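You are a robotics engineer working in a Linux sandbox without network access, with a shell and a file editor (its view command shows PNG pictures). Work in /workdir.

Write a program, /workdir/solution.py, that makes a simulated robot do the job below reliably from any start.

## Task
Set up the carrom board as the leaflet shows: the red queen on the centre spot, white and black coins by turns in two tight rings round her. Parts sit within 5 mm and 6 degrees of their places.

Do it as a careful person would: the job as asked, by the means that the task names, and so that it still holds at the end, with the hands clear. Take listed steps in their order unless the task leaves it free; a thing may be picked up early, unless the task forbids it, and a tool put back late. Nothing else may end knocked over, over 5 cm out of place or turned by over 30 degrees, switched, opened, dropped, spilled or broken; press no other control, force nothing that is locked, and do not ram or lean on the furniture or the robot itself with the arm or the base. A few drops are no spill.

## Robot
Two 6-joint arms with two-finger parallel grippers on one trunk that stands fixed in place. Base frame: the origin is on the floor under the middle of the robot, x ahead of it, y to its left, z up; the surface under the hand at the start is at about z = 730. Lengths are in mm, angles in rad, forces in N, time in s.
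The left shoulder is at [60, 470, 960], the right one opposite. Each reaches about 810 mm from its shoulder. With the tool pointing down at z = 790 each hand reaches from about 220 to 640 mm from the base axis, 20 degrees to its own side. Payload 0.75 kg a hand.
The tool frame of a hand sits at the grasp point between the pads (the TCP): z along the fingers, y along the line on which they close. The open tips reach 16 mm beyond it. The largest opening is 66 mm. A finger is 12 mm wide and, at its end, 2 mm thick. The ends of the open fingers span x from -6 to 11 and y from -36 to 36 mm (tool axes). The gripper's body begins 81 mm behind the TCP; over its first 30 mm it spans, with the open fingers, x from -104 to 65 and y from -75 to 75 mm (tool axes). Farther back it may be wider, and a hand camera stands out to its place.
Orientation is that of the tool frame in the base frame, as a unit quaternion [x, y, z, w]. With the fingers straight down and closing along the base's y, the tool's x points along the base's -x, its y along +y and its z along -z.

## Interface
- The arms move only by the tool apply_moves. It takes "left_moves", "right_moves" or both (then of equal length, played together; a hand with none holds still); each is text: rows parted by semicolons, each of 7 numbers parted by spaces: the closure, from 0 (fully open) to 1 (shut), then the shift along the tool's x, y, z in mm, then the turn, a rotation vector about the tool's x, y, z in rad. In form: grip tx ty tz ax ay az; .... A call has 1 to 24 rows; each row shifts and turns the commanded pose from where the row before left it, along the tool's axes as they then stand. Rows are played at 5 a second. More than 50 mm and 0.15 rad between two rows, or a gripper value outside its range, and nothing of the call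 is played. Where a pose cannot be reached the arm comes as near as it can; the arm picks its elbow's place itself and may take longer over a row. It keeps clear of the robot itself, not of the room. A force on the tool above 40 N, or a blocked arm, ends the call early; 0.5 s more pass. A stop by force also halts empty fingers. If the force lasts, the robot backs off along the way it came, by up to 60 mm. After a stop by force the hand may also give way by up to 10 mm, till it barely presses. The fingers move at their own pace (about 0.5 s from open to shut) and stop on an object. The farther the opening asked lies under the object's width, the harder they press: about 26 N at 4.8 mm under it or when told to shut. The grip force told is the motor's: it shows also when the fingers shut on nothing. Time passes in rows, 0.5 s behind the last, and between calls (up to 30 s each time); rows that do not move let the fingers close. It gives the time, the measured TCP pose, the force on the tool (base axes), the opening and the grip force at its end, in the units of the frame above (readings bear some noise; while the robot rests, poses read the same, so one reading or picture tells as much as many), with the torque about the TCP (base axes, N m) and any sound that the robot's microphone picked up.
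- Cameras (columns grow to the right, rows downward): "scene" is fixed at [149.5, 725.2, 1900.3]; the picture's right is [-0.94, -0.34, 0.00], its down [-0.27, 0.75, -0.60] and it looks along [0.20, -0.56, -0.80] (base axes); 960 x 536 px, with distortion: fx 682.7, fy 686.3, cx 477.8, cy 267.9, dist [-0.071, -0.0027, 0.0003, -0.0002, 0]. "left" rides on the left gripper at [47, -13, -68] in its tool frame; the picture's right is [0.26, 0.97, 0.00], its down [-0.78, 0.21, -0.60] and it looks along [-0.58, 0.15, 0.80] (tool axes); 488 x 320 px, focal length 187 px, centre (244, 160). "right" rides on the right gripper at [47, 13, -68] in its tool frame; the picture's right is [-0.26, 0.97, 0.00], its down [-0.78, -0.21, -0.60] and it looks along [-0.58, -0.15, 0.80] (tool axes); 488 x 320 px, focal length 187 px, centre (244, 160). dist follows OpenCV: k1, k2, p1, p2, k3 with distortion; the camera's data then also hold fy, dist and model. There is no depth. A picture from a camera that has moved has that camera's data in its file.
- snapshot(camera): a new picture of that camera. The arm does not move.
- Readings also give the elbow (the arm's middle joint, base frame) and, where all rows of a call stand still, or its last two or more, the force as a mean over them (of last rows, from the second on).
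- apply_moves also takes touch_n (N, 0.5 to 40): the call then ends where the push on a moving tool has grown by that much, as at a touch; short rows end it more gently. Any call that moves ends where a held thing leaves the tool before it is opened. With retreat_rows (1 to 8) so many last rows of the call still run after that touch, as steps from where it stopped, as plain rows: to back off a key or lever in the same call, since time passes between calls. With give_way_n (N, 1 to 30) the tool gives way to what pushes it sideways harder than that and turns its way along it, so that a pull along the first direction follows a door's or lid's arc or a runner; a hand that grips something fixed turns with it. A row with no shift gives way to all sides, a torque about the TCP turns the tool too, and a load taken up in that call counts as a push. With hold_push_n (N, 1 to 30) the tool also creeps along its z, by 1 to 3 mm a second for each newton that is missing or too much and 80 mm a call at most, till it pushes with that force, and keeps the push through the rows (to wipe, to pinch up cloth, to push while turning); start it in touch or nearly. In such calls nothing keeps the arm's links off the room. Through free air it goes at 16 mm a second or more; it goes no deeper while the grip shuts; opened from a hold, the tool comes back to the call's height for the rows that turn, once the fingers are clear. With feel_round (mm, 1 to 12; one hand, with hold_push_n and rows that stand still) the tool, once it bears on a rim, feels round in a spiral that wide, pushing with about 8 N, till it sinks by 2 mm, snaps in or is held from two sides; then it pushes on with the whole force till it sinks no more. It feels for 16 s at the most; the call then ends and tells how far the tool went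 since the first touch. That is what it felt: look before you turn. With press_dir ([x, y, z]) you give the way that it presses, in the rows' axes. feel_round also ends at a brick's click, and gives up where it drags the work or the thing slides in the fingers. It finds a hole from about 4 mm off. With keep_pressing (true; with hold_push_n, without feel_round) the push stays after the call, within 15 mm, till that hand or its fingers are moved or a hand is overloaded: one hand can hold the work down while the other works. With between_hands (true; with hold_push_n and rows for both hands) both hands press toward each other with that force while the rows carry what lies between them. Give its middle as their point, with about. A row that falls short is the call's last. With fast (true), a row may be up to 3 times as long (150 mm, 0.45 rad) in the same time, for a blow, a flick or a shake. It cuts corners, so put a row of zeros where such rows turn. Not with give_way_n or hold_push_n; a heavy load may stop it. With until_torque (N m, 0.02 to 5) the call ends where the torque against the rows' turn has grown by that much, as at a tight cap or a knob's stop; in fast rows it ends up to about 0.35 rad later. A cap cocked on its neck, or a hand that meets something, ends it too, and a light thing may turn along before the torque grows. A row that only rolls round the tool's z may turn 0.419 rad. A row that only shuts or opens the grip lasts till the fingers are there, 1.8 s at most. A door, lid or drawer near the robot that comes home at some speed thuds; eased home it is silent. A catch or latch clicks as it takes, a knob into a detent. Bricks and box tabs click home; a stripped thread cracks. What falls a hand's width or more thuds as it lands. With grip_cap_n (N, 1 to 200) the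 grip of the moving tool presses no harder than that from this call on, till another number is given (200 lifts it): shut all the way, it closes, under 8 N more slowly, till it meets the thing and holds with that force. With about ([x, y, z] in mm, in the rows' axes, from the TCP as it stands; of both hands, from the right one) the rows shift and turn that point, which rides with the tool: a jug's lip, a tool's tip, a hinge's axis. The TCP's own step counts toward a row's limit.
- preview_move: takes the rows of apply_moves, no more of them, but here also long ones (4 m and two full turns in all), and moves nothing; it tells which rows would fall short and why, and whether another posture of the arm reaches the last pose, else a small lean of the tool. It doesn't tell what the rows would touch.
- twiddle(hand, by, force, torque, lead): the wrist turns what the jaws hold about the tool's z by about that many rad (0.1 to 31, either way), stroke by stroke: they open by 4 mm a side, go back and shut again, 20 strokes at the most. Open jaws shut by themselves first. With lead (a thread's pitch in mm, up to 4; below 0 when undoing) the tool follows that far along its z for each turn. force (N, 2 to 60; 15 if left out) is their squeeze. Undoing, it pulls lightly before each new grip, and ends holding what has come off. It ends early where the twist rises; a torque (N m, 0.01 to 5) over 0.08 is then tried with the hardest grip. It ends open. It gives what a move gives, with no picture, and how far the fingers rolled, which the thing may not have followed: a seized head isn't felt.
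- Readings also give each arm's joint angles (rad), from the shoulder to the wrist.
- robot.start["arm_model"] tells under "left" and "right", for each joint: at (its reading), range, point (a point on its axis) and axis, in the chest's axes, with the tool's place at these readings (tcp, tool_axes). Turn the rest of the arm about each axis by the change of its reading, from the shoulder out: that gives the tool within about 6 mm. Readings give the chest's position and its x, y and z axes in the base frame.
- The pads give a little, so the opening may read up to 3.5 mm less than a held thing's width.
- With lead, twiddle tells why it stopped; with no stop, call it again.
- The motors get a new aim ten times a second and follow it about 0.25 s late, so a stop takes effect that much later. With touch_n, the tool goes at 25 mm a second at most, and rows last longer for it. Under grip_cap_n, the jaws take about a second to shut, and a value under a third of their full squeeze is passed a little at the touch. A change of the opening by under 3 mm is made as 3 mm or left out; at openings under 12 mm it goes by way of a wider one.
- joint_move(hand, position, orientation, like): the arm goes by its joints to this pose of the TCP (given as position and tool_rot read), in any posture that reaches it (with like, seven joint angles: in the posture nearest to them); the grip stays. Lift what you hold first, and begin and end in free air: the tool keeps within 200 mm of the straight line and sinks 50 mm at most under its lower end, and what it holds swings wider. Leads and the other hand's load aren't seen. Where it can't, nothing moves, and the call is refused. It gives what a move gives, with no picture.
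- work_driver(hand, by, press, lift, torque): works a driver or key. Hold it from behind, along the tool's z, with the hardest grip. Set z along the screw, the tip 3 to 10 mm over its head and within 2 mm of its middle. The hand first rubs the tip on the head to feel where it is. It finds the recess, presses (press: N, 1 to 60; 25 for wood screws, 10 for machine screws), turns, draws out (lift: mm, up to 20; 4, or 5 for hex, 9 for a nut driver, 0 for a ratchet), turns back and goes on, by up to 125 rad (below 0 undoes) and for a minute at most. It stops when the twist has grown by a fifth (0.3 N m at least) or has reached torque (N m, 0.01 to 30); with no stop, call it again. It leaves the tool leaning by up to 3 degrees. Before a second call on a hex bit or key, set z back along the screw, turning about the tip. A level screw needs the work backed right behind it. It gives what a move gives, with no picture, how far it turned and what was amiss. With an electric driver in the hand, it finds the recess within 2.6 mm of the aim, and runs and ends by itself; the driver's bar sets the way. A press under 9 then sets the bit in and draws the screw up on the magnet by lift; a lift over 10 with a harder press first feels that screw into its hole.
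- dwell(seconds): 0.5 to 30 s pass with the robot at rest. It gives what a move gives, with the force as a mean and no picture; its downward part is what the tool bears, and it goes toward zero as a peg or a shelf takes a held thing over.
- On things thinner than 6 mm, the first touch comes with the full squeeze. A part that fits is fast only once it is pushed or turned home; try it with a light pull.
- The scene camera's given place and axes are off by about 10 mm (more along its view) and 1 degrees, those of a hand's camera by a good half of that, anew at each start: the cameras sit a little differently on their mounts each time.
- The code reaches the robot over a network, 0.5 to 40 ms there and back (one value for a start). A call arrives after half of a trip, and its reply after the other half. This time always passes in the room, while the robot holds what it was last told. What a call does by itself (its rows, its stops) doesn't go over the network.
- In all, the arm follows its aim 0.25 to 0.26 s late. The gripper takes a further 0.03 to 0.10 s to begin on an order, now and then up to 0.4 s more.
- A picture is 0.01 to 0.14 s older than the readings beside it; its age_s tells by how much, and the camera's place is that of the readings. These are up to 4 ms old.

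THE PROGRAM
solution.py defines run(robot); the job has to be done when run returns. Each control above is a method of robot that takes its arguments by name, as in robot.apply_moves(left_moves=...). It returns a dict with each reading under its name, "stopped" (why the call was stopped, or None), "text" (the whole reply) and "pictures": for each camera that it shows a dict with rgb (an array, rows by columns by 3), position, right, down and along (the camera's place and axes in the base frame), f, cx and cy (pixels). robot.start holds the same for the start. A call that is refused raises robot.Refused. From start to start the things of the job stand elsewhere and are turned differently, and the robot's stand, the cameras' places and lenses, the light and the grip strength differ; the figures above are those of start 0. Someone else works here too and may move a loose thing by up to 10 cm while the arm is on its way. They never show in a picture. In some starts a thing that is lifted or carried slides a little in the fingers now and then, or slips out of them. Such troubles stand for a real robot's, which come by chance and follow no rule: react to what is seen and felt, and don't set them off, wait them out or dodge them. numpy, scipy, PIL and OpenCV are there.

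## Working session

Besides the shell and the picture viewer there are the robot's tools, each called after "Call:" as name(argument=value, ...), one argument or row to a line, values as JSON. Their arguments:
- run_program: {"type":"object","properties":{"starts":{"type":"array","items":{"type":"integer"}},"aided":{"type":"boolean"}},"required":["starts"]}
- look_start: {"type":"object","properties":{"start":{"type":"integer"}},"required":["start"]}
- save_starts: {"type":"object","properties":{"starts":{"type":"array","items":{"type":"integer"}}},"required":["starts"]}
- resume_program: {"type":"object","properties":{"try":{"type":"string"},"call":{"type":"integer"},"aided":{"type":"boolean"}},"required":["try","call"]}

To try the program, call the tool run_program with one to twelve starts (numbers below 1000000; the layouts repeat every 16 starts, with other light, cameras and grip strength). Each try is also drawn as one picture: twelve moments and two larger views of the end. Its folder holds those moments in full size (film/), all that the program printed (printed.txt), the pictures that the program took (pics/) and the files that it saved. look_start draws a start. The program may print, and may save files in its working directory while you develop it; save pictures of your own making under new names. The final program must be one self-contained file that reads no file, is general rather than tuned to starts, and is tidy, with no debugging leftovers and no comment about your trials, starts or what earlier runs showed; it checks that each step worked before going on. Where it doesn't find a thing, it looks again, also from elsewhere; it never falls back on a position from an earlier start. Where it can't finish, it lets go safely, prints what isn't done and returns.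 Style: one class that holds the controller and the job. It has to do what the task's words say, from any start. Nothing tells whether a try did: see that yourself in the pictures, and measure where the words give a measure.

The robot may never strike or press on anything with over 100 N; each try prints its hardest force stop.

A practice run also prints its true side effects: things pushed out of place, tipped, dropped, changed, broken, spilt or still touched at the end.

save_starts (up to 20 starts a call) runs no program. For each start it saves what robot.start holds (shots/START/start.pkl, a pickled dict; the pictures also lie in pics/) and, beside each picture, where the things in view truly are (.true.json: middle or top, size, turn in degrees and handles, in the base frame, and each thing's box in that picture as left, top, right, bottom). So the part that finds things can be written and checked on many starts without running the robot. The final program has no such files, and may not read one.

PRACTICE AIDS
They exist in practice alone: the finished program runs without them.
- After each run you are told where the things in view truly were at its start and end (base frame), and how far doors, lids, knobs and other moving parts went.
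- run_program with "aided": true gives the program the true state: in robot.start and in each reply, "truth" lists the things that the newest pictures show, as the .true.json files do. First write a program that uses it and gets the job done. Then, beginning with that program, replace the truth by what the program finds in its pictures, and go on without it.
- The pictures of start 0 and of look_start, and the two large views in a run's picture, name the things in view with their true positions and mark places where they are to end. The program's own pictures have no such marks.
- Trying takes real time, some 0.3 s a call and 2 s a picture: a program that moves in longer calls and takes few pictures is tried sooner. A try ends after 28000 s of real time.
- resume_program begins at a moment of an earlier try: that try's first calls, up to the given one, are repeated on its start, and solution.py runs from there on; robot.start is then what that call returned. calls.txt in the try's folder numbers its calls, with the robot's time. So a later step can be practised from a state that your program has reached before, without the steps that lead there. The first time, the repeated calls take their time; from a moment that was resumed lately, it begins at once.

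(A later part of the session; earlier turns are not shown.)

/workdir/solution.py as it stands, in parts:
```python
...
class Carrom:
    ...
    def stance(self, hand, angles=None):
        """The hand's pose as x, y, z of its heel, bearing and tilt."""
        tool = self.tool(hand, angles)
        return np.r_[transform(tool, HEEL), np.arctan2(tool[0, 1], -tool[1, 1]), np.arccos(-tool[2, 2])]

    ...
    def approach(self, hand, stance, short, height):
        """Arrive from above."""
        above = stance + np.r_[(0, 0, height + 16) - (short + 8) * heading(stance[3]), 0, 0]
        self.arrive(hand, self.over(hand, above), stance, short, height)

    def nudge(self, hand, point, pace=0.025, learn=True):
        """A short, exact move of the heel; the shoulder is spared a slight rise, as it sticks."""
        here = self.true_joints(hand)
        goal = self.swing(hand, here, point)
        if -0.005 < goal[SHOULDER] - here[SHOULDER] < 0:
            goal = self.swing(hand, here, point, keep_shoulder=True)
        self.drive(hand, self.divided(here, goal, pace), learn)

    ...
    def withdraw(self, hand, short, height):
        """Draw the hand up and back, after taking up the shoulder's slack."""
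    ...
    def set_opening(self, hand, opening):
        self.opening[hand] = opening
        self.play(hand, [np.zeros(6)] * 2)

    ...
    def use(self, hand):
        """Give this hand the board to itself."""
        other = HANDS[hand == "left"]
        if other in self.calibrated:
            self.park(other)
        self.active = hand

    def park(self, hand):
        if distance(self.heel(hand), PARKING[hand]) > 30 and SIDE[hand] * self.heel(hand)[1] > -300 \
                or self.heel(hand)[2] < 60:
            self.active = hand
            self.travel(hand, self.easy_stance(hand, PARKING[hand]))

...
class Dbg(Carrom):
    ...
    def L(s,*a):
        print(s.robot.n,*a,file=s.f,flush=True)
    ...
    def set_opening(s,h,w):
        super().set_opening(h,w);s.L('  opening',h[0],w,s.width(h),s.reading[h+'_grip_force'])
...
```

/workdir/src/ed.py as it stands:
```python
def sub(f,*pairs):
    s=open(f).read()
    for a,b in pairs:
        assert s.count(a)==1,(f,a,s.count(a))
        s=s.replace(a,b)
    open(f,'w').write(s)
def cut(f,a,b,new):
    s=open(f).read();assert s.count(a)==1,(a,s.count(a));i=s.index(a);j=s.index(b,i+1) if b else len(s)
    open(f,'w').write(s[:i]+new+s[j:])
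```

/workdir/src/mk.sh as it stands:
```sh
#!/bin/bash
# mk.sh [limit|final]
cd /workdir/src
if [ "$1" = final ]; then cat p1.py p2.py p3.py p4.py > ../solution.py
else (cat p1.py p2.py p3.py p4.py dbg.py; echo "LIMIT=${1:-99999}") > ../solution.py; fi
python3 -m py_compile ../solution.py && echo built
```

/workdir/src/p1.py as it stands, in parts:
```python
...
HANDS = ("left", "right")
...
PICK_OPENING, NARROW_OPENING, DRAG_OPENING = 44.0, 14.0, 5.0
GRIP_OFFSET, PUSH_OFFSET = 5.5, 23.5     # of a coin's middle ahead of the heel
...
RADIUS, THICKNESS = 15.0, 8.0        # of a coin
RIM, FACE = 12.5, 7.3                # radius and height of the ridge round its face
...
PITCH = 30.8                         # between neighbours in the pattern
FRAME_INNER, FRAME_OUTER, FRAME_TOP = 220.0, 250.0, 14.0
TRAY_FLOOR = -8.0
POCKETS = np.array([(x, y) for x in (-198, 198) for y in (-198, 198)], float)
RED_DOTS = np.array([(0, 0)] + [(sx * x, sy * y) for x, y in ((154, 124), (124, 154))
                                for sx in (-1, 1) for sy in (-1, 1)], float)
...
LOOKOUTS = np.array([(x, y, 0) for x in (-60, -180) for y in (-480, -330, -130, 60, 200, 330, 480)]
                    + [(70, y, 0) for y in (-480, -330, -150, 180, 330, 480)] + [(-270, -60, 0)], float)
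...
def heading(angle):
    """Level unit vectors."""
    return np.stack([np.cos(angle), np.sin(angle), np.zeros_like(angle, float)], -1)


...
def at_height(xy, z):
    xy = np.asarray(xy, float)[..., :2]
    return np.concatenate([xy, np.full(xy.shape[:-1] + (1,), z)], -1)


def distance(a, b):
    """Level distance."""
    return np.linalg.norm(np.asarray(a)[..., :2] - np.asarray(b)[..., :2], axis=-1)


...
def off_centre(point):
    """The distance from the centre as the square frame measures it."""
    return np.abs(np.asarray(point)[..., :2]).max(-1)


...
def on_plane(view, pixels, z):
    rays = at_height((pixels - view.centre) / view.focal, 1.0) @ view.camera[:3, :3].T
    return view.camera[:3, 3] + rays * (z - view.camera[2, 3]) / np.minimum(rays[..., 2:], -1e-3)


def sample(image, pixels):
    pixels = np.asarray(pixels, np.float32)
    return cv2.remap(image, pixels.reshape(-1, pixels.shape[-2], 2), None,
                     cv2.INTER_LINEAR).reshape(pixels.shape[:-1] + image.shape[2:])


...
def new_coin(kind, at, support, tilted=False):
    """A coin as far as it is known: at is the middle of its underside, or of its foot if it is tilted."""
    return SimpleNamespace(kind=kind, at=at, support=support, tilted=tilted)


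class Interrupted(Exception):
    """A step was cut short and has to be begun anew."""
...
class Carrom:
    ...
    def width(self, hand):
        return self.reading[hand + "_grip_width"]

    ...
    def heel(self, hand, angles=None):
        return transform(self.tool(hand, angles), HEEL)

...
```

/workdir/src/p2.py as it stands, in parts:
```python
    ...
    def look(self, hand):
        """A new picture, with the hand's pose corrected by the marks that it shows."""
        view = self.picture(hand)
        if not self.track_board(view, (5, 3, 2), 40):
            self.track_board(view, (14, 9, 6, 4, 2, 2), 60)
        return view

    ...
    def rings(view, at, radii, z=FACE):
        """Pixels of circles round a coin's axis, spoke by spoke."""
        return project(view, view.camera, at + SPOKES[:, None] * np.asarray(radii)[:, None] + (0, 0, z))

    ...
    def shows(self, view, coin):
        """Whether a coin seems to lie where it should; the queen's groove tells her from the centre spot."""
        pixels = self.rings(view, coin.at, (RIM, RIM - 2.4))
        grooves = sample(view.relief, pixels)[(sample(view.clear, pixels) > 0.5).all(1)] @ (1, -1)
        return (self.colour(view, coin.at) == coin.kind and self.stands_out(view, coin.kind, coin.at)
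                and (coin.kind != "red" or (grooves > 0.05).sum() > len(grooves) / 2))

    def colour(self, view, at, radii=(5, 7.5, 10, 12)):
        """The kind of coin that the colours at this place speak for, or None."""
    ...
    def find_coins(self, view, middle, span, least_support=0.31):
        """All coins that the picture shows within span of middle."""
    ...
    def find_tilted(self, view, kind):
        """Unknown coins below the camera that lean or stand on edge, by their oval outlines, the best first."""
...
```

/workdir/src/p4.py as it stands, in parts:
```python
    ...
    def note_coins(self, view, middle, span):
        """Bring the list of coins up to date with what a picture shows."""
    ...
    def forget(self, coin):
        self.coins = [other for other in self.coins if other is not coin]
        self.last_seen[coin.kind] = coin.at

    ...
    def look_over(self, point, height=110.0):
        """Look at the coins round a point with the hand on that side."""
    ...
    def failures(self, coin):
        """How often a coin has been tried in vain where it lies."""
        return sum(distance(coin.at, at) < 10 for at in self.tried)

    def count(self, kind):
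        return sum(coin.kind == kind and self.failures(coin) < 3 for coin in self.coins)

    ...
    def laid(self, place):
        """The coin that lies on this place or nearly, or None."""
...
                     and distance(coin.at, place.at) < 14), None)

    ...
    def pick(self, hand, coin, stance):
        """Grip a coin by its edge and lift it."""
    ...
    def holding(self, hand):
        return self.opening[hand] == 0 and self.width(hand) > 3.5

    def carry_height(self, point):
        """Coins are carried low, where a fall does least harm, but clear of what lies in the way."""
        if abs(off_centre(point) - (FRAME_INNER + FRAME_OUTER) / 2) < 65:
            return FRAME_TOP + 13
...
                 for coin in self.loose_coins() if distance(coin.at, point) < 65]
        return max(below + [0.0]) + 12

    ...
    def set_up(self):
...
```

```bash
cd /workdir/src && cat p4.py
```

```text
    # ---- Keeping track of the coins

    def note_coins(self, view, middle, span):
        """Bring the list of coins up to date with what a picture shows."""
        found, kept = self.find_coins(view, middle, span), []
        for coin in self.coins:
            same = any(distance(coin.at, new.at) < 22 for new in found)
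            outline = self.rings(view, coin.at, [RADIUS])
            in_view = sample(view.clear, outline).mean() > 0.85 and distance(coin.at, middle) < span - 5
            if not same and (coin.tilted or not in_view or self.shows(view, coin)):
                kept.append(coin)
        self.coins = kept + found
        return found

    def forget(self, coin):
        self.coins = [other for other in self.coins if other is not coin]
        self.last_seen[coin.kind] = coin.at

    def refit(self, view, coin, slack=12.0):
        """Measure a coin anew from close by."""
        if coin.tilted:
            fits = [fit for fit in self.find_tilted(view, coin.kind) if distance(fit.at, coin.at) < slack]
        else:
            fits = self.find_coins(view, coin.at, slack, 0.0) + [self.fit_coin(view, coin.at, 2.0)]
        fits = [fit for fit in fits if fit and fit.kind == coin.kind]
        if fits:
            coin.at = max(fits, key=lambda fit: fit.support).at
        elif not self.shows(view, coin):
            self.forget(coin)
            raise Interrupted(f"a {coin.kind} coin is no longer where it was seen")

    def look_over(self, point, height=110.0):
        """Look at the coins round a point with the hand on that side."""
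        hand = "left" if point[1] > 150 else "right"
        self.use(hand)
        if not self.held[hand]:
            self.opening[hand] = FULL_OPEN
        self.travel(hand, self.easy_stance(hand, at_height(point - 25 * heading(self.easy_bearing(hand, point)), height)))
        view = self.look(hand)
        self.note_coins(view, point, 1.5 * height)
        return view

    def inspect(self):
        """Measure the pattern; if the board is not where it was, find it and all coins anew."""
        if not self.look_over(np.zeros(3), 90.0).on_board:
            self.coins = []
            self.loosen(BASE, [*BASE_SIGMA[:2], 0.2, 60, 60, 0.5])
            self.search_board()
            self.look_over(np.zeros(3), 90.0)

    def failures(self, coin):
        """How often a coin has been tried in vain where it lies."""
        return sum(distance(coin.at, at) < 10 for at in self.tried)

    def count(self, kind):
        return sum(coin.kind == kind and self.failures(coin) < 3 for coin in self.coins)

    def search(self, kind):
        """Look for coins of a kind till all are known: first for flat ones, then for ones on edge."""
        start, views = self.last_seen[kind], []
        for point in [start, *sorted(LOOKOUTS, key=lambda point: distance(point, start))]:
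            views.append(self.look_over(point))
            if self.count(kind) >= self.stock[kind]:
                return
        checked = []
        for point in (point for view in views for point in self.find_patches(view, kind)):
            if len(checked) < 8 and all(distance(point, other) > 25 for other in checked):
                checked.append(point)
                patches = self.find_patches(self.look_over(point, 60.0), kind)
                self.coins += [new_coin(kind, at, 0.0, True) for at in patches if distance(at, point) < 20][:1]
                if self.count(kind) >= self.stock[kind]:
                    return
        self.stock[kind] = self.count(kind)

    def laid(self, place):
        """The coin that lies on this place or nearly, or None."""
        return next((coin for coin in self.coins if coin.kind == place.kind and not coin.tilted
                     and distance(coin.at, place.at) < 14), None)

    def loose_coins(self):
        laid = [self.laid(place) for place in self.places]
        return [coin for coin in self.coins if not any(coin is other for other in laid)]

    def room_along(self, start, end, moving=None):
        """How near the middle of any other coin a straight way comes."""
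        return min([distance_from_way(coin.at, start, end) for coin in self.coins if coin is not moving] + [99.0])

    # ---- Handling one coin

    def clearance(self, stance, others):
        """The least gap between the open hand and the frame, the robot's stand or these coins."""
        fingers = [(x, side * (PICK_OPENING / 2 + y), z) for side in (-1, 1)
                   for back, front, y, z in ((-6, 5, 2, 16), (-8, 7, 6, 8), (-10, 10, 13, -8)) for x in (back, 0, front)]
        body = [(-112, y, z) for y in (-25, 25) for z in (-120, -85)]
        points = transform(self.tool_at(stance), fingers + body)
        in_base = transform(np.linalg.inv(self.base()), points)
        middle = (FRAME_INNER + FRAME_OUTER) / 2
        gaps = [np.maximum(np.abs(off_centre(points) - middle) - (FRAME_OUTER - middle), points[:, 2] - FRAME_TOP),
                np.maximum(in_base[:, 0] - STAND_FRONT, in_base[:, 2] - STAND_TOP)]
        gaps += [np.maximum(distance(points, coin.at) - RADIUS, points[:, 2] - coin.at[2] - THICKNESS)
                 for coin in others]
        return np.min(gaps)

    def plan_grip(self, hand, coin):
        """The best stance in which to grip a coin and its clearance, or None.

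        After a failure the fingers close along one or the other side of the
        trays, in case they met a rim.
        """
        others = [other for other in self.coins if other is not coin and distance(other.at, coin.at) < 70]
        wanted = (self.easy_bearing(hand, coin.at), SIDE[hand] * np.pi / 2, 0.0)[self.failures(coin) % 3]
        plans = []
        for swing in np.arange(LEAST_SWING, 1.75, 0.08):
            bearing = self.azimuth(hand, coin.at) + SIDE[hand] * swing
            tilt = self.least_tilt(hand, coin.at, bearing)
            if tilt:
                stance = np.r_[coin.at - GRIP_OFFSET * heading(bearing), bearing, tilt]
                room = self.clearance(stance, others)
                plans.append((2 * abs(bearing - wanted) + 5 * tilt - min(room, 6), stance, room))
        return min(plans, key=lambda plan: plan[0])[1:] if plans else None

    def pick(self, hand, coin, stance):
        """Grip a coin by its edge and lift it."""
        forward = heading(stance[3])
        self.use(hand)
        self.opening[hand] = PICK_OPENING
        self.approach(hand, stance, 10, 36 if coin.tilted else 30)
        self.refit(self.look(hand), coin)
        self.nudge(hand, coin.at - (GRIP_OFFSET + 5) * forward + (0, 0, 11))
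        for attempt in range(5):
            if not coin.tilted:
                self.refit(self.look(hand), coin)
            miss = coin.at - GRIP_OFFSET * forward - self.heel(hand)
            if abs(miss @ forward) < 2.3 and distance(miss, (0, 0)) < 3.2 and miss[2] > -1.8 or attempt == 4:
                break
            self.nudge(hand, self.heel(hand) + miss - 0.2 * (miss @ forward) * forward - (0, 0, 1), 0.02, learn=False)
        if distance(miss, (0, 0)) > 5 or miss[2] < -4:
            raise Interrupted(f"the fingers did not get down round a {coin.kind} coin")
        self.set_opening(hand, 0.0)
        if not self.holding(hand):
            raise Interrupted(f"the fingers missed a {coin.kind} coin")
        self.forget(coin)
        self.tried = [at for at in self.tried if distance(at, coin.at) > RADIUS]
        self.held[hand] = SimpleNamespace(kind=coin.kind, tilted=coin.tilted, tilt=stance[4])
        self.withdraw(hand, 4, self.carry_height(coin.at) - min(coin.at[2], self.heel(hand)[2]))

    def holding(self, hand):
        return self.opening[hand] == 0 and self.width(hand) > 3.5

    def carry_height(self, point):
        """Coins are carried low, where a fall does least harm, but clear of what lies in the way."""
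        if abs(off_centre(point) - (FRAME_INNER + FRAME_OUTER) / 2) < 65:
            return FRAME_TOP + 13
        below = [coin.at[2] + (2 * RADIUS if coin.tilted else THICKNESS)
                 for coin in self.loose_coins() if distance(coin.at, point) < 65]
        return max(below + [0.0]) + 12

    def carry(self, hand, stance):
        """Take the held coin to just above a stance, past the pockets and round the pattern."""
        here, forward = self.stance(hand), heading(stance[3])
        lane = 14.0
        if distance(stance, (0, 0)) < RING_ROAD:
            lane = max(lane, stance[:3] @ forward + np.sqrt(RING_ROAD ** 2 - np.cross(stance[:3], forward)[2] ** 2))
        entry = stance[:3] - lane * forward
        angles = [(np.arctan2(y, x) - LAY_BEARING) % (2 * np.pi) + LAY_BEARING for x, y in (here[:2], entry[:2])]
        radii = np.clip([distance(here, (0, 0)), distance(entry, (0, 0))], RING_ROAD, 175)
        if distance(here, (0, 0)) > 190:
            off_diagonal = angles[0] % (np.pi / 2) - np.pi / 4
            angles[0] += np.copysign(max(0.0, 0.38 - abs(off_diagonal)), off_diagonal)
        count = int(abs(angles[1] - angles[0]) / 0.19) + 2
        arc = np.linspace(*radii, count)[:, None] * heading(np.linspace(*angles, count))
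        corners = [at_height(here, 0), *arc, stance[:3] - 14 * forward]
        points = [point for start, end in zip(corners, corners[1:]) if distance(start, end) > 3
                  for point in self.divided(start, end, 27)]
        turning = np.minimum(1, np.arange(1, len(points) + 1) / max(1, len(points) - lane / 27))
        way = [np.r_[at_height(point, self.carry_height(point)), here[3:] + share * (stance[3:] - here[3:])]
               for point, share in zip(points, turning)]
        self.arrive(hand, way, stance, 7, 10)

    def set_down(self, hand, spot, bearing):
        """Carry the held coin to a spot on the board and let go; the fingers stay round it."""
        held = self.held[hand]
        tilt = max(held.tilt, self.least_tilt(hand, spot, bearing) or MOST_TILT)
        stance = np.r_[spot - GRIP_OFFSET * heading(bearing), bearing, tilt]
        self.carry(hand, stance)
        if not self.look(hand).on_board:
            raise Interrupted("the board is not where it was")
        for _ in range(3):
            if self.heel(hand)[2] > 1.5 and not held.tilted:
                self.nudge(hand, stance[:3], learn=False)
        if not self.holding(hand):
            raise Interrupted(f"a {held.kind} coin slipped from the fingers")
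        if held.tilted:
            self.tip_out(hand)
        else:
            self.set_opening(hand, PICK_OPENING)
        self.held[hand] = None
        self.coins.append(new_coin(held.kind, at_height(self.heel(hand) + GRIP_OFFSET * heading(bearing), 0), 1.0))
        return self.coins[-1]

    def tip_out(self, hand):
        """Let go of a coin that was gripped on edge with the hand leaning, so that it falls flat."""
        level = self.command[hand]
        bearing = self.stance(hand)[3]
        lean = 0.55 * SIDE[hand] * heading(bearing) - 0.28 * heading(bearing + np.pi / 2)
        self.play(hand, self.rows_to(hand, shifted(level, np.r_[lean, 0, 0, 3])))
        self.set_opening(hand, PICK_OPENING)
        self.play(hand, self.rows_to(hand, shifted(self.command[hand], np.array([0, 0, 0, 0, 0, 30.0])))
                  + self.rows_to(hand, shifted(level, np.array([0, 0, 0, 0, 0, 30.0]))))
        self.aim[hand] = self.aim[hand] - (0, 0.05, 0, 0, 0, 0)

    def put_aside(self, hand):
        """Set the held coin down on a free spot, if possible on one that both hands reach."""
        spots = [spot for spot in SIDING * heading(SIDING_ANGLES)
                 if self.least_tilt(hand, spot, self.easy_bearing(hand, spot))]
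        spot = max(spots, key=lambda spot: min(self.room_along(spot, spot), 54))
        self.use(hand)
        coin = self.set_down(hand, spot, self.easy_bearing(hand, spot))
        self.withdraw(hand, 10, 36)
        self.refit(self.look(hand), coin)

    def lay(self, place):
        """Set the held coin down short of its place and push it home ahead of the narrowed fingers."""
        bearing = np.interp(distance(place.at, self.shoulder("right")), (690, 735),
                            (LAY_BEARING, self.straight_bearing("right", place.at)))
        forward, short = heading(bearing), 22.0
        while (self.least_tilt("right", place.at - short * forward, bearing) or np.pi) > self.held["right"].tilt + 0.05:
            short += 2
        coin = self.set_down("right", place.at - short * forward, bearing)
        for _ in range(3):
            self.nudge("right", coin.at - (PUSH_OFFSET + 5) * forward + (0, 0, 1.5), 0.05)
            self.refit(self.look("right"), coin)
            if (coin.at - self.heel("right")) @ forward > PUSH_OFFSET + 0.5:
                break
        self.opening["right"] = NARROW_OPENING
        self.nudge("right", at_height(self.heel("right"), min(self.heel("right")[2], 0.0)), learn=False)
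        ahead = PUSH_OFFSET * forward
        for _ in range(12):
            left = (place.at - coin.at) @ forward
            if left < 0.9:
                break
            goal = place.at - max(0.0, 0.3 * left - 0.6, left - 30) * forward
            self.nudge("right", at_height(goal - ahead, 0), np.clip(left / 900, 0.005, 0.025), learn=False)
            coin.at = at_height(self.heel("right") + ahead, 0)
            self.refit(self.look("right"), coin)
            ahead = at_height(coin.at - self.heel("right"), 0)
        self.withdraw("right", 25, 30)
        self.inspect()

    def can_drag(self, point):
        return self.least_tilt("right", point, self.straight_bearing("right", point)) is not None

    def drag(self, coin, target):
        """Draw a coin over the board with the fingertips resting on its top, where they hide it."""
        far = distance(coin.at, self.shoulder("right")) > 640
        bearing = (self.straight_bearing if far else self.easy_bearing)("right", coin.at)
        forward = heading(bearing)
        seat = (0, 0, THICKNESS) - GRIP_OFFSET * forward
        stance = np.r_[coin.at + seat, bearing, self.least_tilt("right", coin.at, bearing) or MOST_TILT]
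        self.use("right")
        self.opening["right"] = DRAG_OPENING
        self.approach("right", stance, 14, 22)
        self.refit(self.look("right"), coin)
        for short, height in ((3, 8), (0.5, 4), (0, -3)):
            self.nudge("right", coin.at + seat - short * forward + (0, 0, height), 0.02, learn=False)
            self.look("right")
        seat = self.heel("right") - coin.at
        for _ in range(14):
            left = distance(coin.at, target)
            if left < 0.8:
                break
            step = (target - coin.at) * min(0.9, 25 / left)
            height = min(seat[2], THICKNESS - 1) - min(0.3 + 0.15 * left, 4.0)
            self.nudge("right", at_height(self.heel("right") + step, coin.at[2] + height),
                       np.clip(left / 600, 0.005, 0.03), learn=False)
            self.look("right")
            coin.at = at_height(self.heel("right") - seat, coin.at[2])
        self.relax("right")
        self.withdraw("right", 0, 30)
        if distance(coin.at, (0, 0)) > 90:
            self.look_over(coin.at, 90.0)
        self.inspect()

    # ---- The job

    def in_base(self, point):
        return transform(self.base(), point)

    def search_board(self):
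        """Look for the board from several places within the right hand's reach."""
        for point in ((470, -190, 910), (430, -120, 880), (500, -300, 900), (400, -20, 900), (380, -250, 950)):
            self.travel("right", self.easy_stance("right", self.in_base(point), 0.56))
            if self.find_board(self.picture("right"), 3):
                return
        raise Unfinished("the board was not found")

    def calibrate(self, hand):
        """Learn the camera's mount from the fingertips and the joints' offsets from the board."""
        self.use(hand)
        edges = []
        for point in CALIBRATION[hand][:2]:
            self.travel(hand, self.easy_stance(hand, np.array(point)))
            for opening in (FULL_OPEN, 46, 28):
                self.set_opening(hand, opening)
                view = self.picture(hand)
                edges += self.fingertip_edges(view, -1) + self.fingertip_edges(view, 1)
        if not self.fit_mount(view, edges):
            raise Unfinished(f"the {hand} fingertips were not made out")
        self.opening[hand], found = PICK_OPENING, False
        for point in CALIBRATION[hand][2:]:
            self.travel(hand, self.easy_stance(hand, np.array(point), 0.45))
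            found = found and self.look(hand).on_board or self.find_board(self.picture(hand), 2)
        if not found:
            raise Unfinished(f"the {hand} hand's camera did not find the board")
        self.calibrated.append(hand)

    def prepare(self):
        for hand in HANDS:
            self.active = hand
            self.jump(hand, self.easy_stance(hand, self.in_base((420, -SIDE[hand] * 400, 930))))
        self.search_board()
        for hand in reversed(HANDS):
            self.calibrate(hand)
        self.last_seen = {kind: np.array([-90.0, -350.0 if kind == "black" else 350.0, 0.0]) for kind in self.stock}

    def fetch(self, coins):
        """Pick up the handiest of these coins; if all are hemmed in, draw one into the open."""
        options = []
        for coin in coins:
            for rank, hand in enumerate(("right", "left") if coin.at[1] < 170 else ("left",)):
                plan = self.failures(coin) < 9 and self.plan_grip(hand, coin)
                if plan:
                    options.append(((self.failures(coin), -min(plan[1], 1.0), off_centre(coin.at) > FRAME_INNER,
                                     rank, coin.support < 0.6, -coin.at[0]), hand, coin, *plan))
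        if not options:
            raise Unfinished(f"a {coins[0].kind} coin cannot be picked up")
        _, hand, coin, stance, room = min(options, key=lambda option: option[0])
        self.tried.append(coin.at)
        on_board = off_centre(coin.at) < FRAME_INNER and not coin.tilted
        if room < 0.5 and on_board and self.can_drag(coin.at) and self.failures(coin) % 3:
            self.clear_away(coin)
        else:
            self.pick(hand, coin, stance)

    def clear_away(self, coin):
        """Draw a coin to a free spot outside the ring road."""
        spots = [radius * heading(angle) for radius in (150, 180) for angle in np.arange(2.0, 6.0, 0.1)]

        def cost(spot):
            start = coin.at + 6 * (spot - coin.at) / (distance(spot, coin.at) + 1e-9)
            return (distance(spot, coin.at) - 20 * min(self.room_along(start, spot, coin), 33)
                    - 10 * min(self.room_along(spot, spot, coin), 55) + 300 * (distance(spot, coin.at) < 20))

        self.drag(coin, min(filter(self.can_drag, spots), key=cost))

    def obstacles(self, place):
        """The coins in the way of filling a place: loose ones near the pattern and laid ones behind it."""
        forward = heading(LAY_BEARING)
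        empty = [other.at for other in self.places if not self.laid(other)]
        loose = [coin for coin in self.loose_coins() if distance(coin.at, empty).min() < 33
                 or distance(coin.at, (0, 0)) < RING_ROAD + 20 and coin.at @ forward < 40]
        behind = [self.laid(other) for other in self.places
                  if self.laid(other) and (place.at - other.at) @ forward > 0.45 * distance(place.at, other.at)]
        return loose + behind

    def error(self, place):
        return distance(self.laid(place).at, place.at) if self.laid(place) else np.inf

    def fill(self, place):
        """Take the next step towards filling a place."""
        spares = [coin for coin in self.loose_coins() if coin.kind == place.kind]
        obstacles = self.obstacles(place)
        strays = [coin for coin in spares if distance(coin.at, place.at) < 110 and not coin.tilted
                  and self.can_drag(coin.at) and self.room_along(coin.at, place.at, coin) > 26]
        if len(obstacles) > 1 and strays and place.repairs < 3 and self.can_drag(place.at):
            self.repair(place, strays[0])
        elif obstacles or spares:
            self.fetch(obstacles or spares)
        else:
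            self.stock[place.kind] = self.count(place.kind) + 1
            self.search(place.kind)
            if not any(coin.kind == place.kind for coin in self.loose_coins()):
                raise Unfinished(f"a {place.kind} coin was not found")

    def repair(self, place, coin):
        place.repairs += 1
        self.drag(coin, place.at)

    def advance(self):
        """Do what is needed next; False once nothing is."""
        empty = next((place for place in self.places if not self.laid(place)), None)
        off = [place for place in self.places if self.laid(place) and place.repairs < 6
               and self.error(place) > 2.8 + 0.25 * place.repairs and self.can_drag(self.laid(place).at)]
        missing = [kind for kind in ("black", "white", "red") if self.count(kind) < self.stock[kind]]
        held = self.held["right"]
        if len(self.calibrated) < len(HANDS):
            self.prepare()
        elif held and empty and held.kind == empty.kind and not held.tilted and not self.obstacles(empty):
            self.lay(empty)
        elif held or self.held["left"]:
            self.put_aside("right" if held else "left")
        elif missing:
            self.search(missing[0])
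        elif off:
            worst = max(off, key=self.error)
            self.repair(worst, self.laid(worst))
        elif empty:
            self.fill(empty)
        else:
            return False
        return True

    def get_clear(self, hand):
        """Rise from where a step broke off, and note whether the held coin is lost."""
        if self.held[hand] and not self.holding(hand):
            self.last_seen[self.held[hand].kind], self.held[hand] = at_height(self.heel(hand), 0), None
        if not self.held[hand] and self.opening[hand] == 0:
            self.opening[hand] = PICK_OPENING
        self.rise(hand)

    def recover(self):
        """After a step broke off: get clear, and see what became of the coins."""
        spot = at_height(self.heel(self.active), 0)
        self.get_clear(self.active)
        if len(self.calibrated) == len(HANDS):
            self.look_over(spot)
            self.inspect()

    def work(self):
        shaken = False
        for _ in range(MOST_STEPS):
            try:
                if shaken:
                    self.recover()
                shaken = False
                if not self.advance():
                    return
            except Interrupted as reason:
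                print(f"Beginning anew: {reason}.")
                shaken = True
        raise Unfinished("too many steps went wrong")

    def leave(self, hand):
        """Set down what the hand still holds and take it off the board."""
        for _ in range(3):
            try:
                self.get_clear(hand)
                if self.held[hand]:
                    self.put_aside(hand)
                self.park(hand)
                return
            except Interrupted as reason:
                print(f"While leaving: {reason}.")

    def set_up(self):
        try:
            self.work()
        except Unfinished as reason:
            print(f"Giving up: {reason}.")
        for hand in sorted(self.calibrated, key=lambda hand: hand != self.active):
            self.leave(hand)
        wrong = [place for place in self.places if self.error(place) > TOLERANCE]
        for place in wrong:
            print(f"Not done: the {place.kind} coin at {place.at[:2].round()} mm from the centre spot.")
        if not wrong:
            print(f"The board is set up; no coin is more than {max(map(self.error, self.places)):.1f} mm off.")


def run(robot):
    Carrom(robot).set_up()
```

```bash
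cd /workdir/src && cat dbg.py x_drop.py ed.py lg.sh pic.py tr.py
```

```text
import pickle, time, traceback, sys
np.set_printoptions(precision=1,suppress=True,linewidth=220,sign=' ')
class Counted:
    def __init__(s,r): s.r=r;s.n=0;s.start=r.start;s.Refused=r.Refused;s.truth=None
    def __getattr__(s,k):
        f=getattr(s.r,k)
        def g(**kw):
            s.n+=1;x=f(**kw)
            if k=='snapshot': s.truth=x.get('truth')
            return x
        return g
class Dbg(Carrom):
    def __init__(s,r):
        s.f=open('log.txt','w');s.V=[];s.phase='';s.t0=time.time();s.ev=[];super().__init__(r)
    def L(s,*a):
        print(s.robot.n,*a,file=s.f,flush=True)
    def picture(s,h):
        v=super().picture(h);s.V.append(dict(n=s.robot.n,hand=h,phase=s.phase,f=v.focal,fits=[],width=s.width(h),q=s.joints(h),held=s.held[h] and s.held[h].kind,truth=s.robot.truth));s.rec(v);return v
    def rec(s,v):
        s.V[-1].update(camera=v.camera,on=v.on_board,tool=s.tool(v.hand),mount=s.mount(v.hand),state=s.state.copy(),coins=[(c.kind,c.at) for c in s.coins])
    def look(s,h):
        a=s.heel(h);v=super().look(h);s.rec(v);st=s.stance(h)
        s.L('   look',int(v.on_board),'heel',st[:3],np.degrees(st[3:]),'corr',st[:3]-a);return v
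    def find_board(s,v,least):
        ok=super().find_board(v,least);s.rec(v);s.L('find_board',ok,s.state[BASE][2:]*[57.3,1,1,1]);return ok
    def fit_mount(s,v,E):
        ok=super().fit_mount(v,E);s.L('mount',ok,s.mount(v.hand)[:3,3],np.array([(project(v,s.mount(v.hand),p)-u)@n for p,u,n in E]));return ok
    def fit_coin(s,v,guess,*a,**k):
        c=super().fit_coin(v,guess,*a,**k)
        if c: s.V[-1]['fits'].append((c.kind,guess,c.at,c.support))
        return c
    def refit(s,v,coin,*a):
        s.V[-1]['refit']=(coin.kind,coin.at,a);super().refit(v,coin,*a);d=coin.at-s.heel(v.hand);b=s.stance(v.hand)[3];F=s.V[-1]['fits']
        s.L('     coin',coin.at,'rel',np.array([d@heading(b),d@heading(b+np.pi/2),d[2]]),'sup %.2f'%(F and F[0][3] or 0))
    def note_coins(s,v,*a):
        s.V[-1]['note']=a;F=super().note_coins(v,*a);s.L('     seen',' '.join('%s%.1f,%.1f,%.0f(%.1f)'%(k.kind[0],*k.at,k.support) for k in F));return F
    def errs(s):
        return ' '.join('%s%.1f'%(p.kind[0],distance(s.laid(p).at,p.at)) if s.laid(p) else '-' for p in s.places)
    def inspect(s):
        s.phase='inspect';super().inspect();s.L('STATE',s.errs(),'| loose',''.join(sorted(c.kind[0] for c in s.loose_coins())))
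    def drive(s,h,path,learn=True):
        q0=s.true_joints(h);super().drive(h,path,learn);q=s.true_joints(h)
        s.L('  drive',h[0],len(path),'goal',s.heel(h,path[-1]),'err',s.heel(h)-s.heel(h,path[-1]),'dq',np.round(1e3*(path[-1]-q0)).astype(int),'lag',np.round(1e3*(s.aim[h]-s.joints(h))).astype(int))
    def set_opening(s,h,w):
        super().set_opening(h,w);s.L('  opening',h[0],w,s.width(h),s.reading[h+'_grip_force'])
    def order(s,h,/,*a,**k):
        try: super().order(h,*a,**k)
        except Interrupted as e:
            s.L('STOP',str(e)[:90],s.heel(h));raise
    def pick(s,h,coin,st):
        s.phase='pick';s.L('PICK',h,coin.kind,coin.at,np.degrees(st[3:]),'up'*coin.tilted,'t',s.reading['clock'],round(time.time()-s.t0));super().pick(h,coin,st)
    def advance(s):
        if s.robot.n>LIMIT: raise SystemExit
        return super().advance()
    def lay(s,p):
        s.phase='lay';s.L('LAY',p.at);super().lay(p)
    def put_aside(s,h):
        s.phase='aside';s.L('ASIDE',h);super().put_aside(h)
    def drag(s,c,t):
        s.phase='drag';s.L('DRAG',c.kind,c.at,t);s.ev.append('drag%d'%s.robot.n);super().drag(c,t)
    def search(s,k):
        s.phase='search';s.L('SEARCH',k,s.count(k),s.last_seen[k]);s.ev.append('search%d'%s.robot.n);super().search(k)
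    def recover(s):
        s.phase='recover';s.L('RECOVER');s.ev.append('recover%d'%s.robot.n);super().recover()
def run(robot):
    c=Dbg(Counted(robot))
    try: c.set_up()
    except SystemExit: pass
    except BaseException: traceback.print_exc(file=sys.stdout)
    pickle.dump(c.V,open('views.pkl','wb'))
    print('calls',c.robot.n,'real',round(time.time()-c.t0),'err',c.errs(),'|',*c.ev)

class Exp(Dbg):
    def set_up(s):
        s.prepare()
        for k in ('black','white','red'):
            if s.count(k)<s.stock[k]: s.search(k)
        rng=np.random.default_rng(int(abs(s.state[BASE,3])*1000))
        spots=[]
        for hand,kind in (('left','white'),('right','black')):
            sg=-SIDE[hand]
            C=[c for c in s.coins if c.kind==kind]
            near=sorted(C,key=lambda c:abs(c.at[1]))[:5];near.sort(key=lambda c:c.at[0])
            far=sorted(C,key=lambda c:-abs(c.at[1]))[:4]
            P=[(-140,sg*rng.uniform(210,218)),(-70,sg*rng.uniform(251,258)),(0,sg*rng.uniform(208,216)),(near[1].at[0],near[1].at[1]-sg*rng.uniform(22,34)),tuple(far[0].at[:2]+19*heading(rng.uniform(0,7))[:2]),(-170,sg*rng.uniform(250,256))]
            todo=list(near)+[c for c in s.coins if c.kind=='red']*(hand=='left')+[far[1]]
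            order=[1,0,2,3,4,5]
            for p,c in zip(P,[todo[i] for i in order]):
                try:
                    s.pick(hand,c,s.plan_grip(hand,c)[0])
                    st=s.easy_stance(hand,np.array([*p,26.0]));st[:3]-=GRIP_OFFSET*heading(st[3])
                    s.travel(hand,st);s.look(hand);s.nudge(hand,st[:3]);s.set_opening(hand,PICK_OPENING);s.held[hand]=None
                    s.withdraw(hand,0,30);spots.append(np.array([*p,0.0]))
                except Interrupted as e: print(e);s.get_clear(hand)
        print('dropped at call',s.robot.n)
        s.phase='data'
        for p in spots:
            s.look_over(p,110.0);s.look_over(p,60.0)
            hand=s.active;b=s.easy_bearing(hand,p)
            s.travel(hand,s.easy_stance(hand,at_height(p-45*heading(b),45.0)));s.look(hand)
            s.opening[hand]=PICK_OPENING
            s.travel(hand,s.easy_stance(hand,at_height(p-16*heading(b),40.0)));s.look(hand)
        for p in LOOKOUTS[np.argsort(LOOKOUTS[:,1])]: s.look_over(p)
        for h in HANDS: s.park(h)
Dbg=Exp
def sub(f,*pairs):
    s=open(f).read()
    for a,b in pairs:
        assert s.count(a)==1,(f,a,s.count(a))
        s=s.replace(a,b)
    open(f,'w').write(s)
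def cut(f,a,b,new):
    s=open(f).read();assert s.count(a)==1,(a,s.count(a));i=s.index(a);j=s.index(b,i+1) if b else len(s)
    open(f,'w').write(s[:i]+new+s[j:])
#!/bin/bash
# lg.sh run from to
awk -v a=$2 -v b=$3 '$1>=a && $1<=b' /workdir/runs/$1/log.txt | sed -E 's/ +/ /g; s/\[ /[/g; s/ \]/]/g' | cut -c1-${4:-200}
import sys,pickle,os,glob
sys.path.insert(0,'/workdir/dev')
exec(open('/workdir/src/p1.py').read()+open('/workdir/src/p2.py').read()+open('/workdir/src/p3.py').read()+open('/workdir/src/p4.py').read())
from sheet import sheet
np.set_printoptions(precision=2,suppress=True,linewidth=180)
def views(run):
    V=pickle.load(open(f'/workdir/runs/{run}/views.pkl','rb'))
    F=sorted([f for f in glob.glob(f'/workdir/runs/{run}/pics/*.png') if '/000_' not in f],key=lambda f:int(os.path.basename(f).split('_')[0]))
    for v,f in zip(V,F): v['file']=f
    return {v['n']:v for v in V if 'file' in v}
def rgb(run,v): return cv2.imread(v['file'])[...,::-1].copy()
def replay(run,v):
    c=Carrom.__new__(Carrom);c.marks,c.mark_normals,c.mark_kinds=board_marks()
    c.robot=SimpleNamespace(snapshot=lambda camera:{'pictures':{camera:dict(rgb=rgb(run,v),f=v['f'],cx=244,cy=160)}})
    c.camera=lambda h:v['camera'];c.mount=lambda h:v['mount'];c.width=lambda h:v['width'];c.tool=lambda h:v['tool']
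    c.queen_laid=True;c.coins=[SimpleNamespace(kind=k,at=a) for k,a in v['coins']];c.held={v['hand']:None}
    return c,c.picture(v['hand'])
def dots(im,U,col,k,o):
    for u in U:
        cv2.circle(im,tuple(int(x) for x in np.clip((u-o+.5)*k-.5,-9,9999).round()),1 if k>2 else 0,col,-1)
if __name__=='__main__':
    run=sys.argv[1];V=views(run);ims=[];mode=sys.argv[2]
    k,o,sz,cols={'z':(3,np.array([140,20]),(200,170),3),'f':(1,np.array([0,0]),(488,320),4),'m':(2,np.array([110,0]),(260,200),3)}[mode[0]]
    for n in sys.argv[3:]:
        for n in([m for m in V if int(n.split('-')[0])<=m<=int(n.split('-')[-1])]):
            v=V[n];c,view=replay(run,v)
            im=cv2.resize(rgb(run,v)[o[1]:o[1]+sz[1],o[0]:o[0]+sz[0]],None,fx=k,fy=k,interpolation=cv2.INTER_CUBIC)
            if 'o' in mode:
                for kind,g,at,s in v['fits']:
                    if at is not None: dots(im,c.rings(view,at,[14.3])[:,0],{'white':(0,0,255),'black':(255,255,0),'red':(0,255,255)}[kind],k,o)
                if v['on']: dots(im,project(view,view.camera,c.marks),(0,255,0),k,o)
            cv2.putText(im,str(n),(5,im.shape[0]-8),0,0.7,(0,255,255),2);ims.append(im)
    sheet(ims,min(cols,len(ims)))
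exec(open('/workdir/src/ds.py').read())
V=views(sys.argv[1])
for n in sys.argv[2:]:
    k=min(V,key=lambda k:abs(k-int(n)));T=truth(V[k]) or []
    print(k,' '.join('%s%.0f,%.0f,%.0f%s'%(a[0],*b,'(t%d)'%t if t>3 else '') for a,b,t in T if np.hypot(*b[:2])>70))
```

```bash
cd /workdir/src && cp p2.py old/p2_019.py && cp p4.py old/p4_019.py && cat > e.py <<'EOF'
from ed import *
cut('p4.py','    def note_coins(','    def forget(','''    def note_coins(self, view, middle, span):
        """Bring the list of coins up to date with what a picture shows."""
        found = self.find_coins(view, middle, span)
        self.coins = [coin for coin in self.coins
                      if all(distance(coin.at, new.at) > (13 if coin.tilted else 22) for new in found)]
        for coin in self.coins:
            outline = self.rings(view, coin.at, [RADIUS])
            in_view = sample(view.clear, outline).mean() > 0.85 and distance(coin.at, middle) < span - 5
            if in_view and not coin.tilted and not self.shows(view, coin):
                self.forget(coin)
        self.coins += found
        return found

''')
cut('p4.py','    def search(','    def laid(','''    def search(self, kind):
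        """Look round till all coins of a kind are known, beginning where one was seen last."""
        start, checked = self.last_seen[kind], [coin.at for coin in self.coins if coin.tilted]
        for point in [start, *sorted(LOOKOUTS, key=lambda point: distance(point, start))]:
            view = self.look_over(point)
            for suspect in self.find_tilted(view, kind)[:3] if self.lacks(kind) else []:
                if self.lacks(kind) and all(distance(suspect.at, at) > 20 for at in checked):
                    checked.append(suspect.at)
                    nearer = self.find_tilted(self.look_over(suspect.at, 55.0), kind)
                    if self.lacks(kind):
                        self.coins += [coin for coin in nearer if distance(coin.at, suspect.at) < 15][:1]
            if not self.lacks(kind):
                return
        self.stock[kind] = self.count(kind)

''')
sub('p4.py',
('''    def search(self, kind):''','''    def lacks(self, kind):
        return self.count(kind) < self.stock[kind]

    def search(self, kind):'''),
('if self.count(kind) < self.stock[kind]]','if self.lacks(kind)]'),
('def refit(self, view, coin, slack=12.0):','def refit(self, view, coin, slack=14.0):'),
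('''        elif not self.shows(view, coin):
            self.forget(coin)
            raise''','''        elif coin.tilted or not self.shows(view, coin):
            self.forget(coin)
            raise'''),
)
cut('p4.py','    def pick(','    def holding(','''    def pick(self, hand, coin, stance):
        """Grip a coin by its edge and lift it."""
        forward = heading(stance[3])
        seat = (3 * coin.tilted - GRIP_OFFSET) * forward
        self.use(hand)
        self.opening[hand] = PICK_OPENING
        self.approach(hand, stance, *((35, 45) if coin.tilted else (10, 30)))
        self.refit(self.look(hand), coin)
        if coin.tilted:
            self.approach(hand, np.r_[coin.at + seat, stance[3:]], 3, 32)
            self.look(hand)
        self.nudge(hand, coin.at + seat - (1 if coin.tilted else 5) * forward + (0, 0, 11))
        for attempt in range(5):
            view = self.look(hand)
            if not coin.tilted:
                self.refit(view, coin)
            miss = coin.at + seat - self.heel(hand)
            if abs(miss @ forward) < 2.3 and distance(miss, (0, 0)) < 3.2 and miss[2] > -1.8 or attempt == 4:
                break
            self.nudge(hand, self.heel(hand) + miss - 0.2 * (miss @ forward) * forward - (0, 0, 1), 0.02, learn=False)
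        if (distance(miss, (0, 0)) > 5 or miss[2] < -4) and not coin.tilted and self.failures(coin) < 3:
            raise Interrupted(f"the fingers did not get down round a {coin.kind} coin")
        self.set_opening(hand, 0.0)
        across_edge, across_faces = 24 < self.width(hand) < 31.5, 5 < self.width(hand) < 8.5
        if not across_edge and not across_faces:
            self.set_opening(hand, PICK_OPENING)
            raise Interrupted(f"the fingers missed a {coin.kind} coin")
        self.forget(coin)
        self.tried = [at for at in self.tried if distance(at, coin.at) > RADIUS]
        self.held[hand] = SimpleNamespace(kind=coin.kind, tilted=coin.tilted or across_faces, tilt=stance[4])
        self.withdraw(hand, 4, self.carry_height(coin.at) - min(coin.at[2], self.heel(hand)[2]))

''')
cut('p2.py','        coins = []\n        for row, column in np.argwhere',None,'''        coins = []
        for row, column in np.argwhere((score > 0.6) & (score == cv2.dilate(score, np.ones((25, 25))))):
            inside = off_centre(grid[row, column]) < FRAME_MIDDLE
            middle = on_plane(view, pixels[row, column], 13.0 if inside else 1.0)
            out = off_centre(middle)
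            foot = at_height(middle * (min(out, FRAME_INNER - 11) if inside else max(out, FRAME_OUTER + 11)) / out,
                             0.0 if inside else TRAY_FLOOR)
            if (self.colour(view, middle - (0, 0, FACE), (1.5, 3, 4.5)) == kind and distance(middle, POCKETS).min() > 15
                    and distance(middle, RED_DOTS).min() > (12 if kind == "red" else 0)
                    and all(coin.tilted or distance(coin.at, foot) > 13 for coin in self.coins)):
                coins.append(new_coin(kind, foot, score[row, column], True))
        return sorted(coins, key=lambda coin: -coin.support)
''')
sub('p1.py',('FRAME_INNER, FRAME_OUTER, FRAME_TOP = 220.0, 250.0, 14.0','FRAME_INNER, FRAME_MIDDLE, FRAME_OUTER, FRAME_TOP = 220.0, 235.0, 250.0, 14.0'))
sub('p4.py',('''        middle = (FRAME_INNER + FRAME_OUTER) / 2
        gaps = [np.maximum(np.abs(off_centre(points) - middle) - (FRAME_OUTER - middle), points[:, 2] - FRAME_TOP),''','''        gaps = [np.max([off_centre(points) - FRAME_OUTER, FRAME_INNER - off_centre(points), points[:, 2] - FRAME_TOP], 0),'''),
('abs(off_centre(point) - (FRAME_INNER + FRAME_OUTER) / 2) < 65','abs(off_centre(point) - FRAME_MIDDLE) < 65'))
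s=open('x_drop.py').read()
i=s.index("        s.phase='data'")
s=s[:i]+"""        for h in HANDS: s.park(h)
        s.coins=[c for c in s.coins if False]
        s.L('DROPPED');print('dropped at call',s.robot.n)
        s.last_seen={kind: np.array([-90.0, -350.0 if kind == "black" else 350.0, 0.0]) for kind in s.stock}
        s.tried=[]
        super().set_up()
Dbg=Exp
"""
s=s.replace("        print('dropped at call',s.robot.n)\n        for h","        for h")
open('x_drop2.py','w').write(s)
EOF
python3 e.py && tail -12 x_drop2.py && ./mk.sh 2600 && cat x_drop2.py >> ../solution.py && python3 -m py_compile ../solution.py
```

```text
                    s.pick(hand,c,s.plan_grip(hand,c)[0])
                    st=s.easy_stance(hand,np.array([*p,26.0]));st[:3]-=GRIP_OFFSET*heading(st[3])
                    s.travel(hand,st);s.look(hand);s.nudge(hand,st[:3]);s.set_opening(hand,PICK_OPENING);s.held[hand]=None
                    s.withdraw(hand,0,30);spots.append(np.array([*p,0.0]))
                except Interrupted as e: print(e);s.get_clear(hand)
        for h in HANDS: s.park(h)
        s.coins=[c for c in s.coins if False]
        s.L('DROPPED');print('dropped at call',s.robot.n)
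        s.last_seen={kind: np.array([-90.0, -350.0 if kind == "black" else 350.0, 0.0]) for kind in s.stock}
        s.tried=[]
        super().set_up()
Dbg=Exp
built
```

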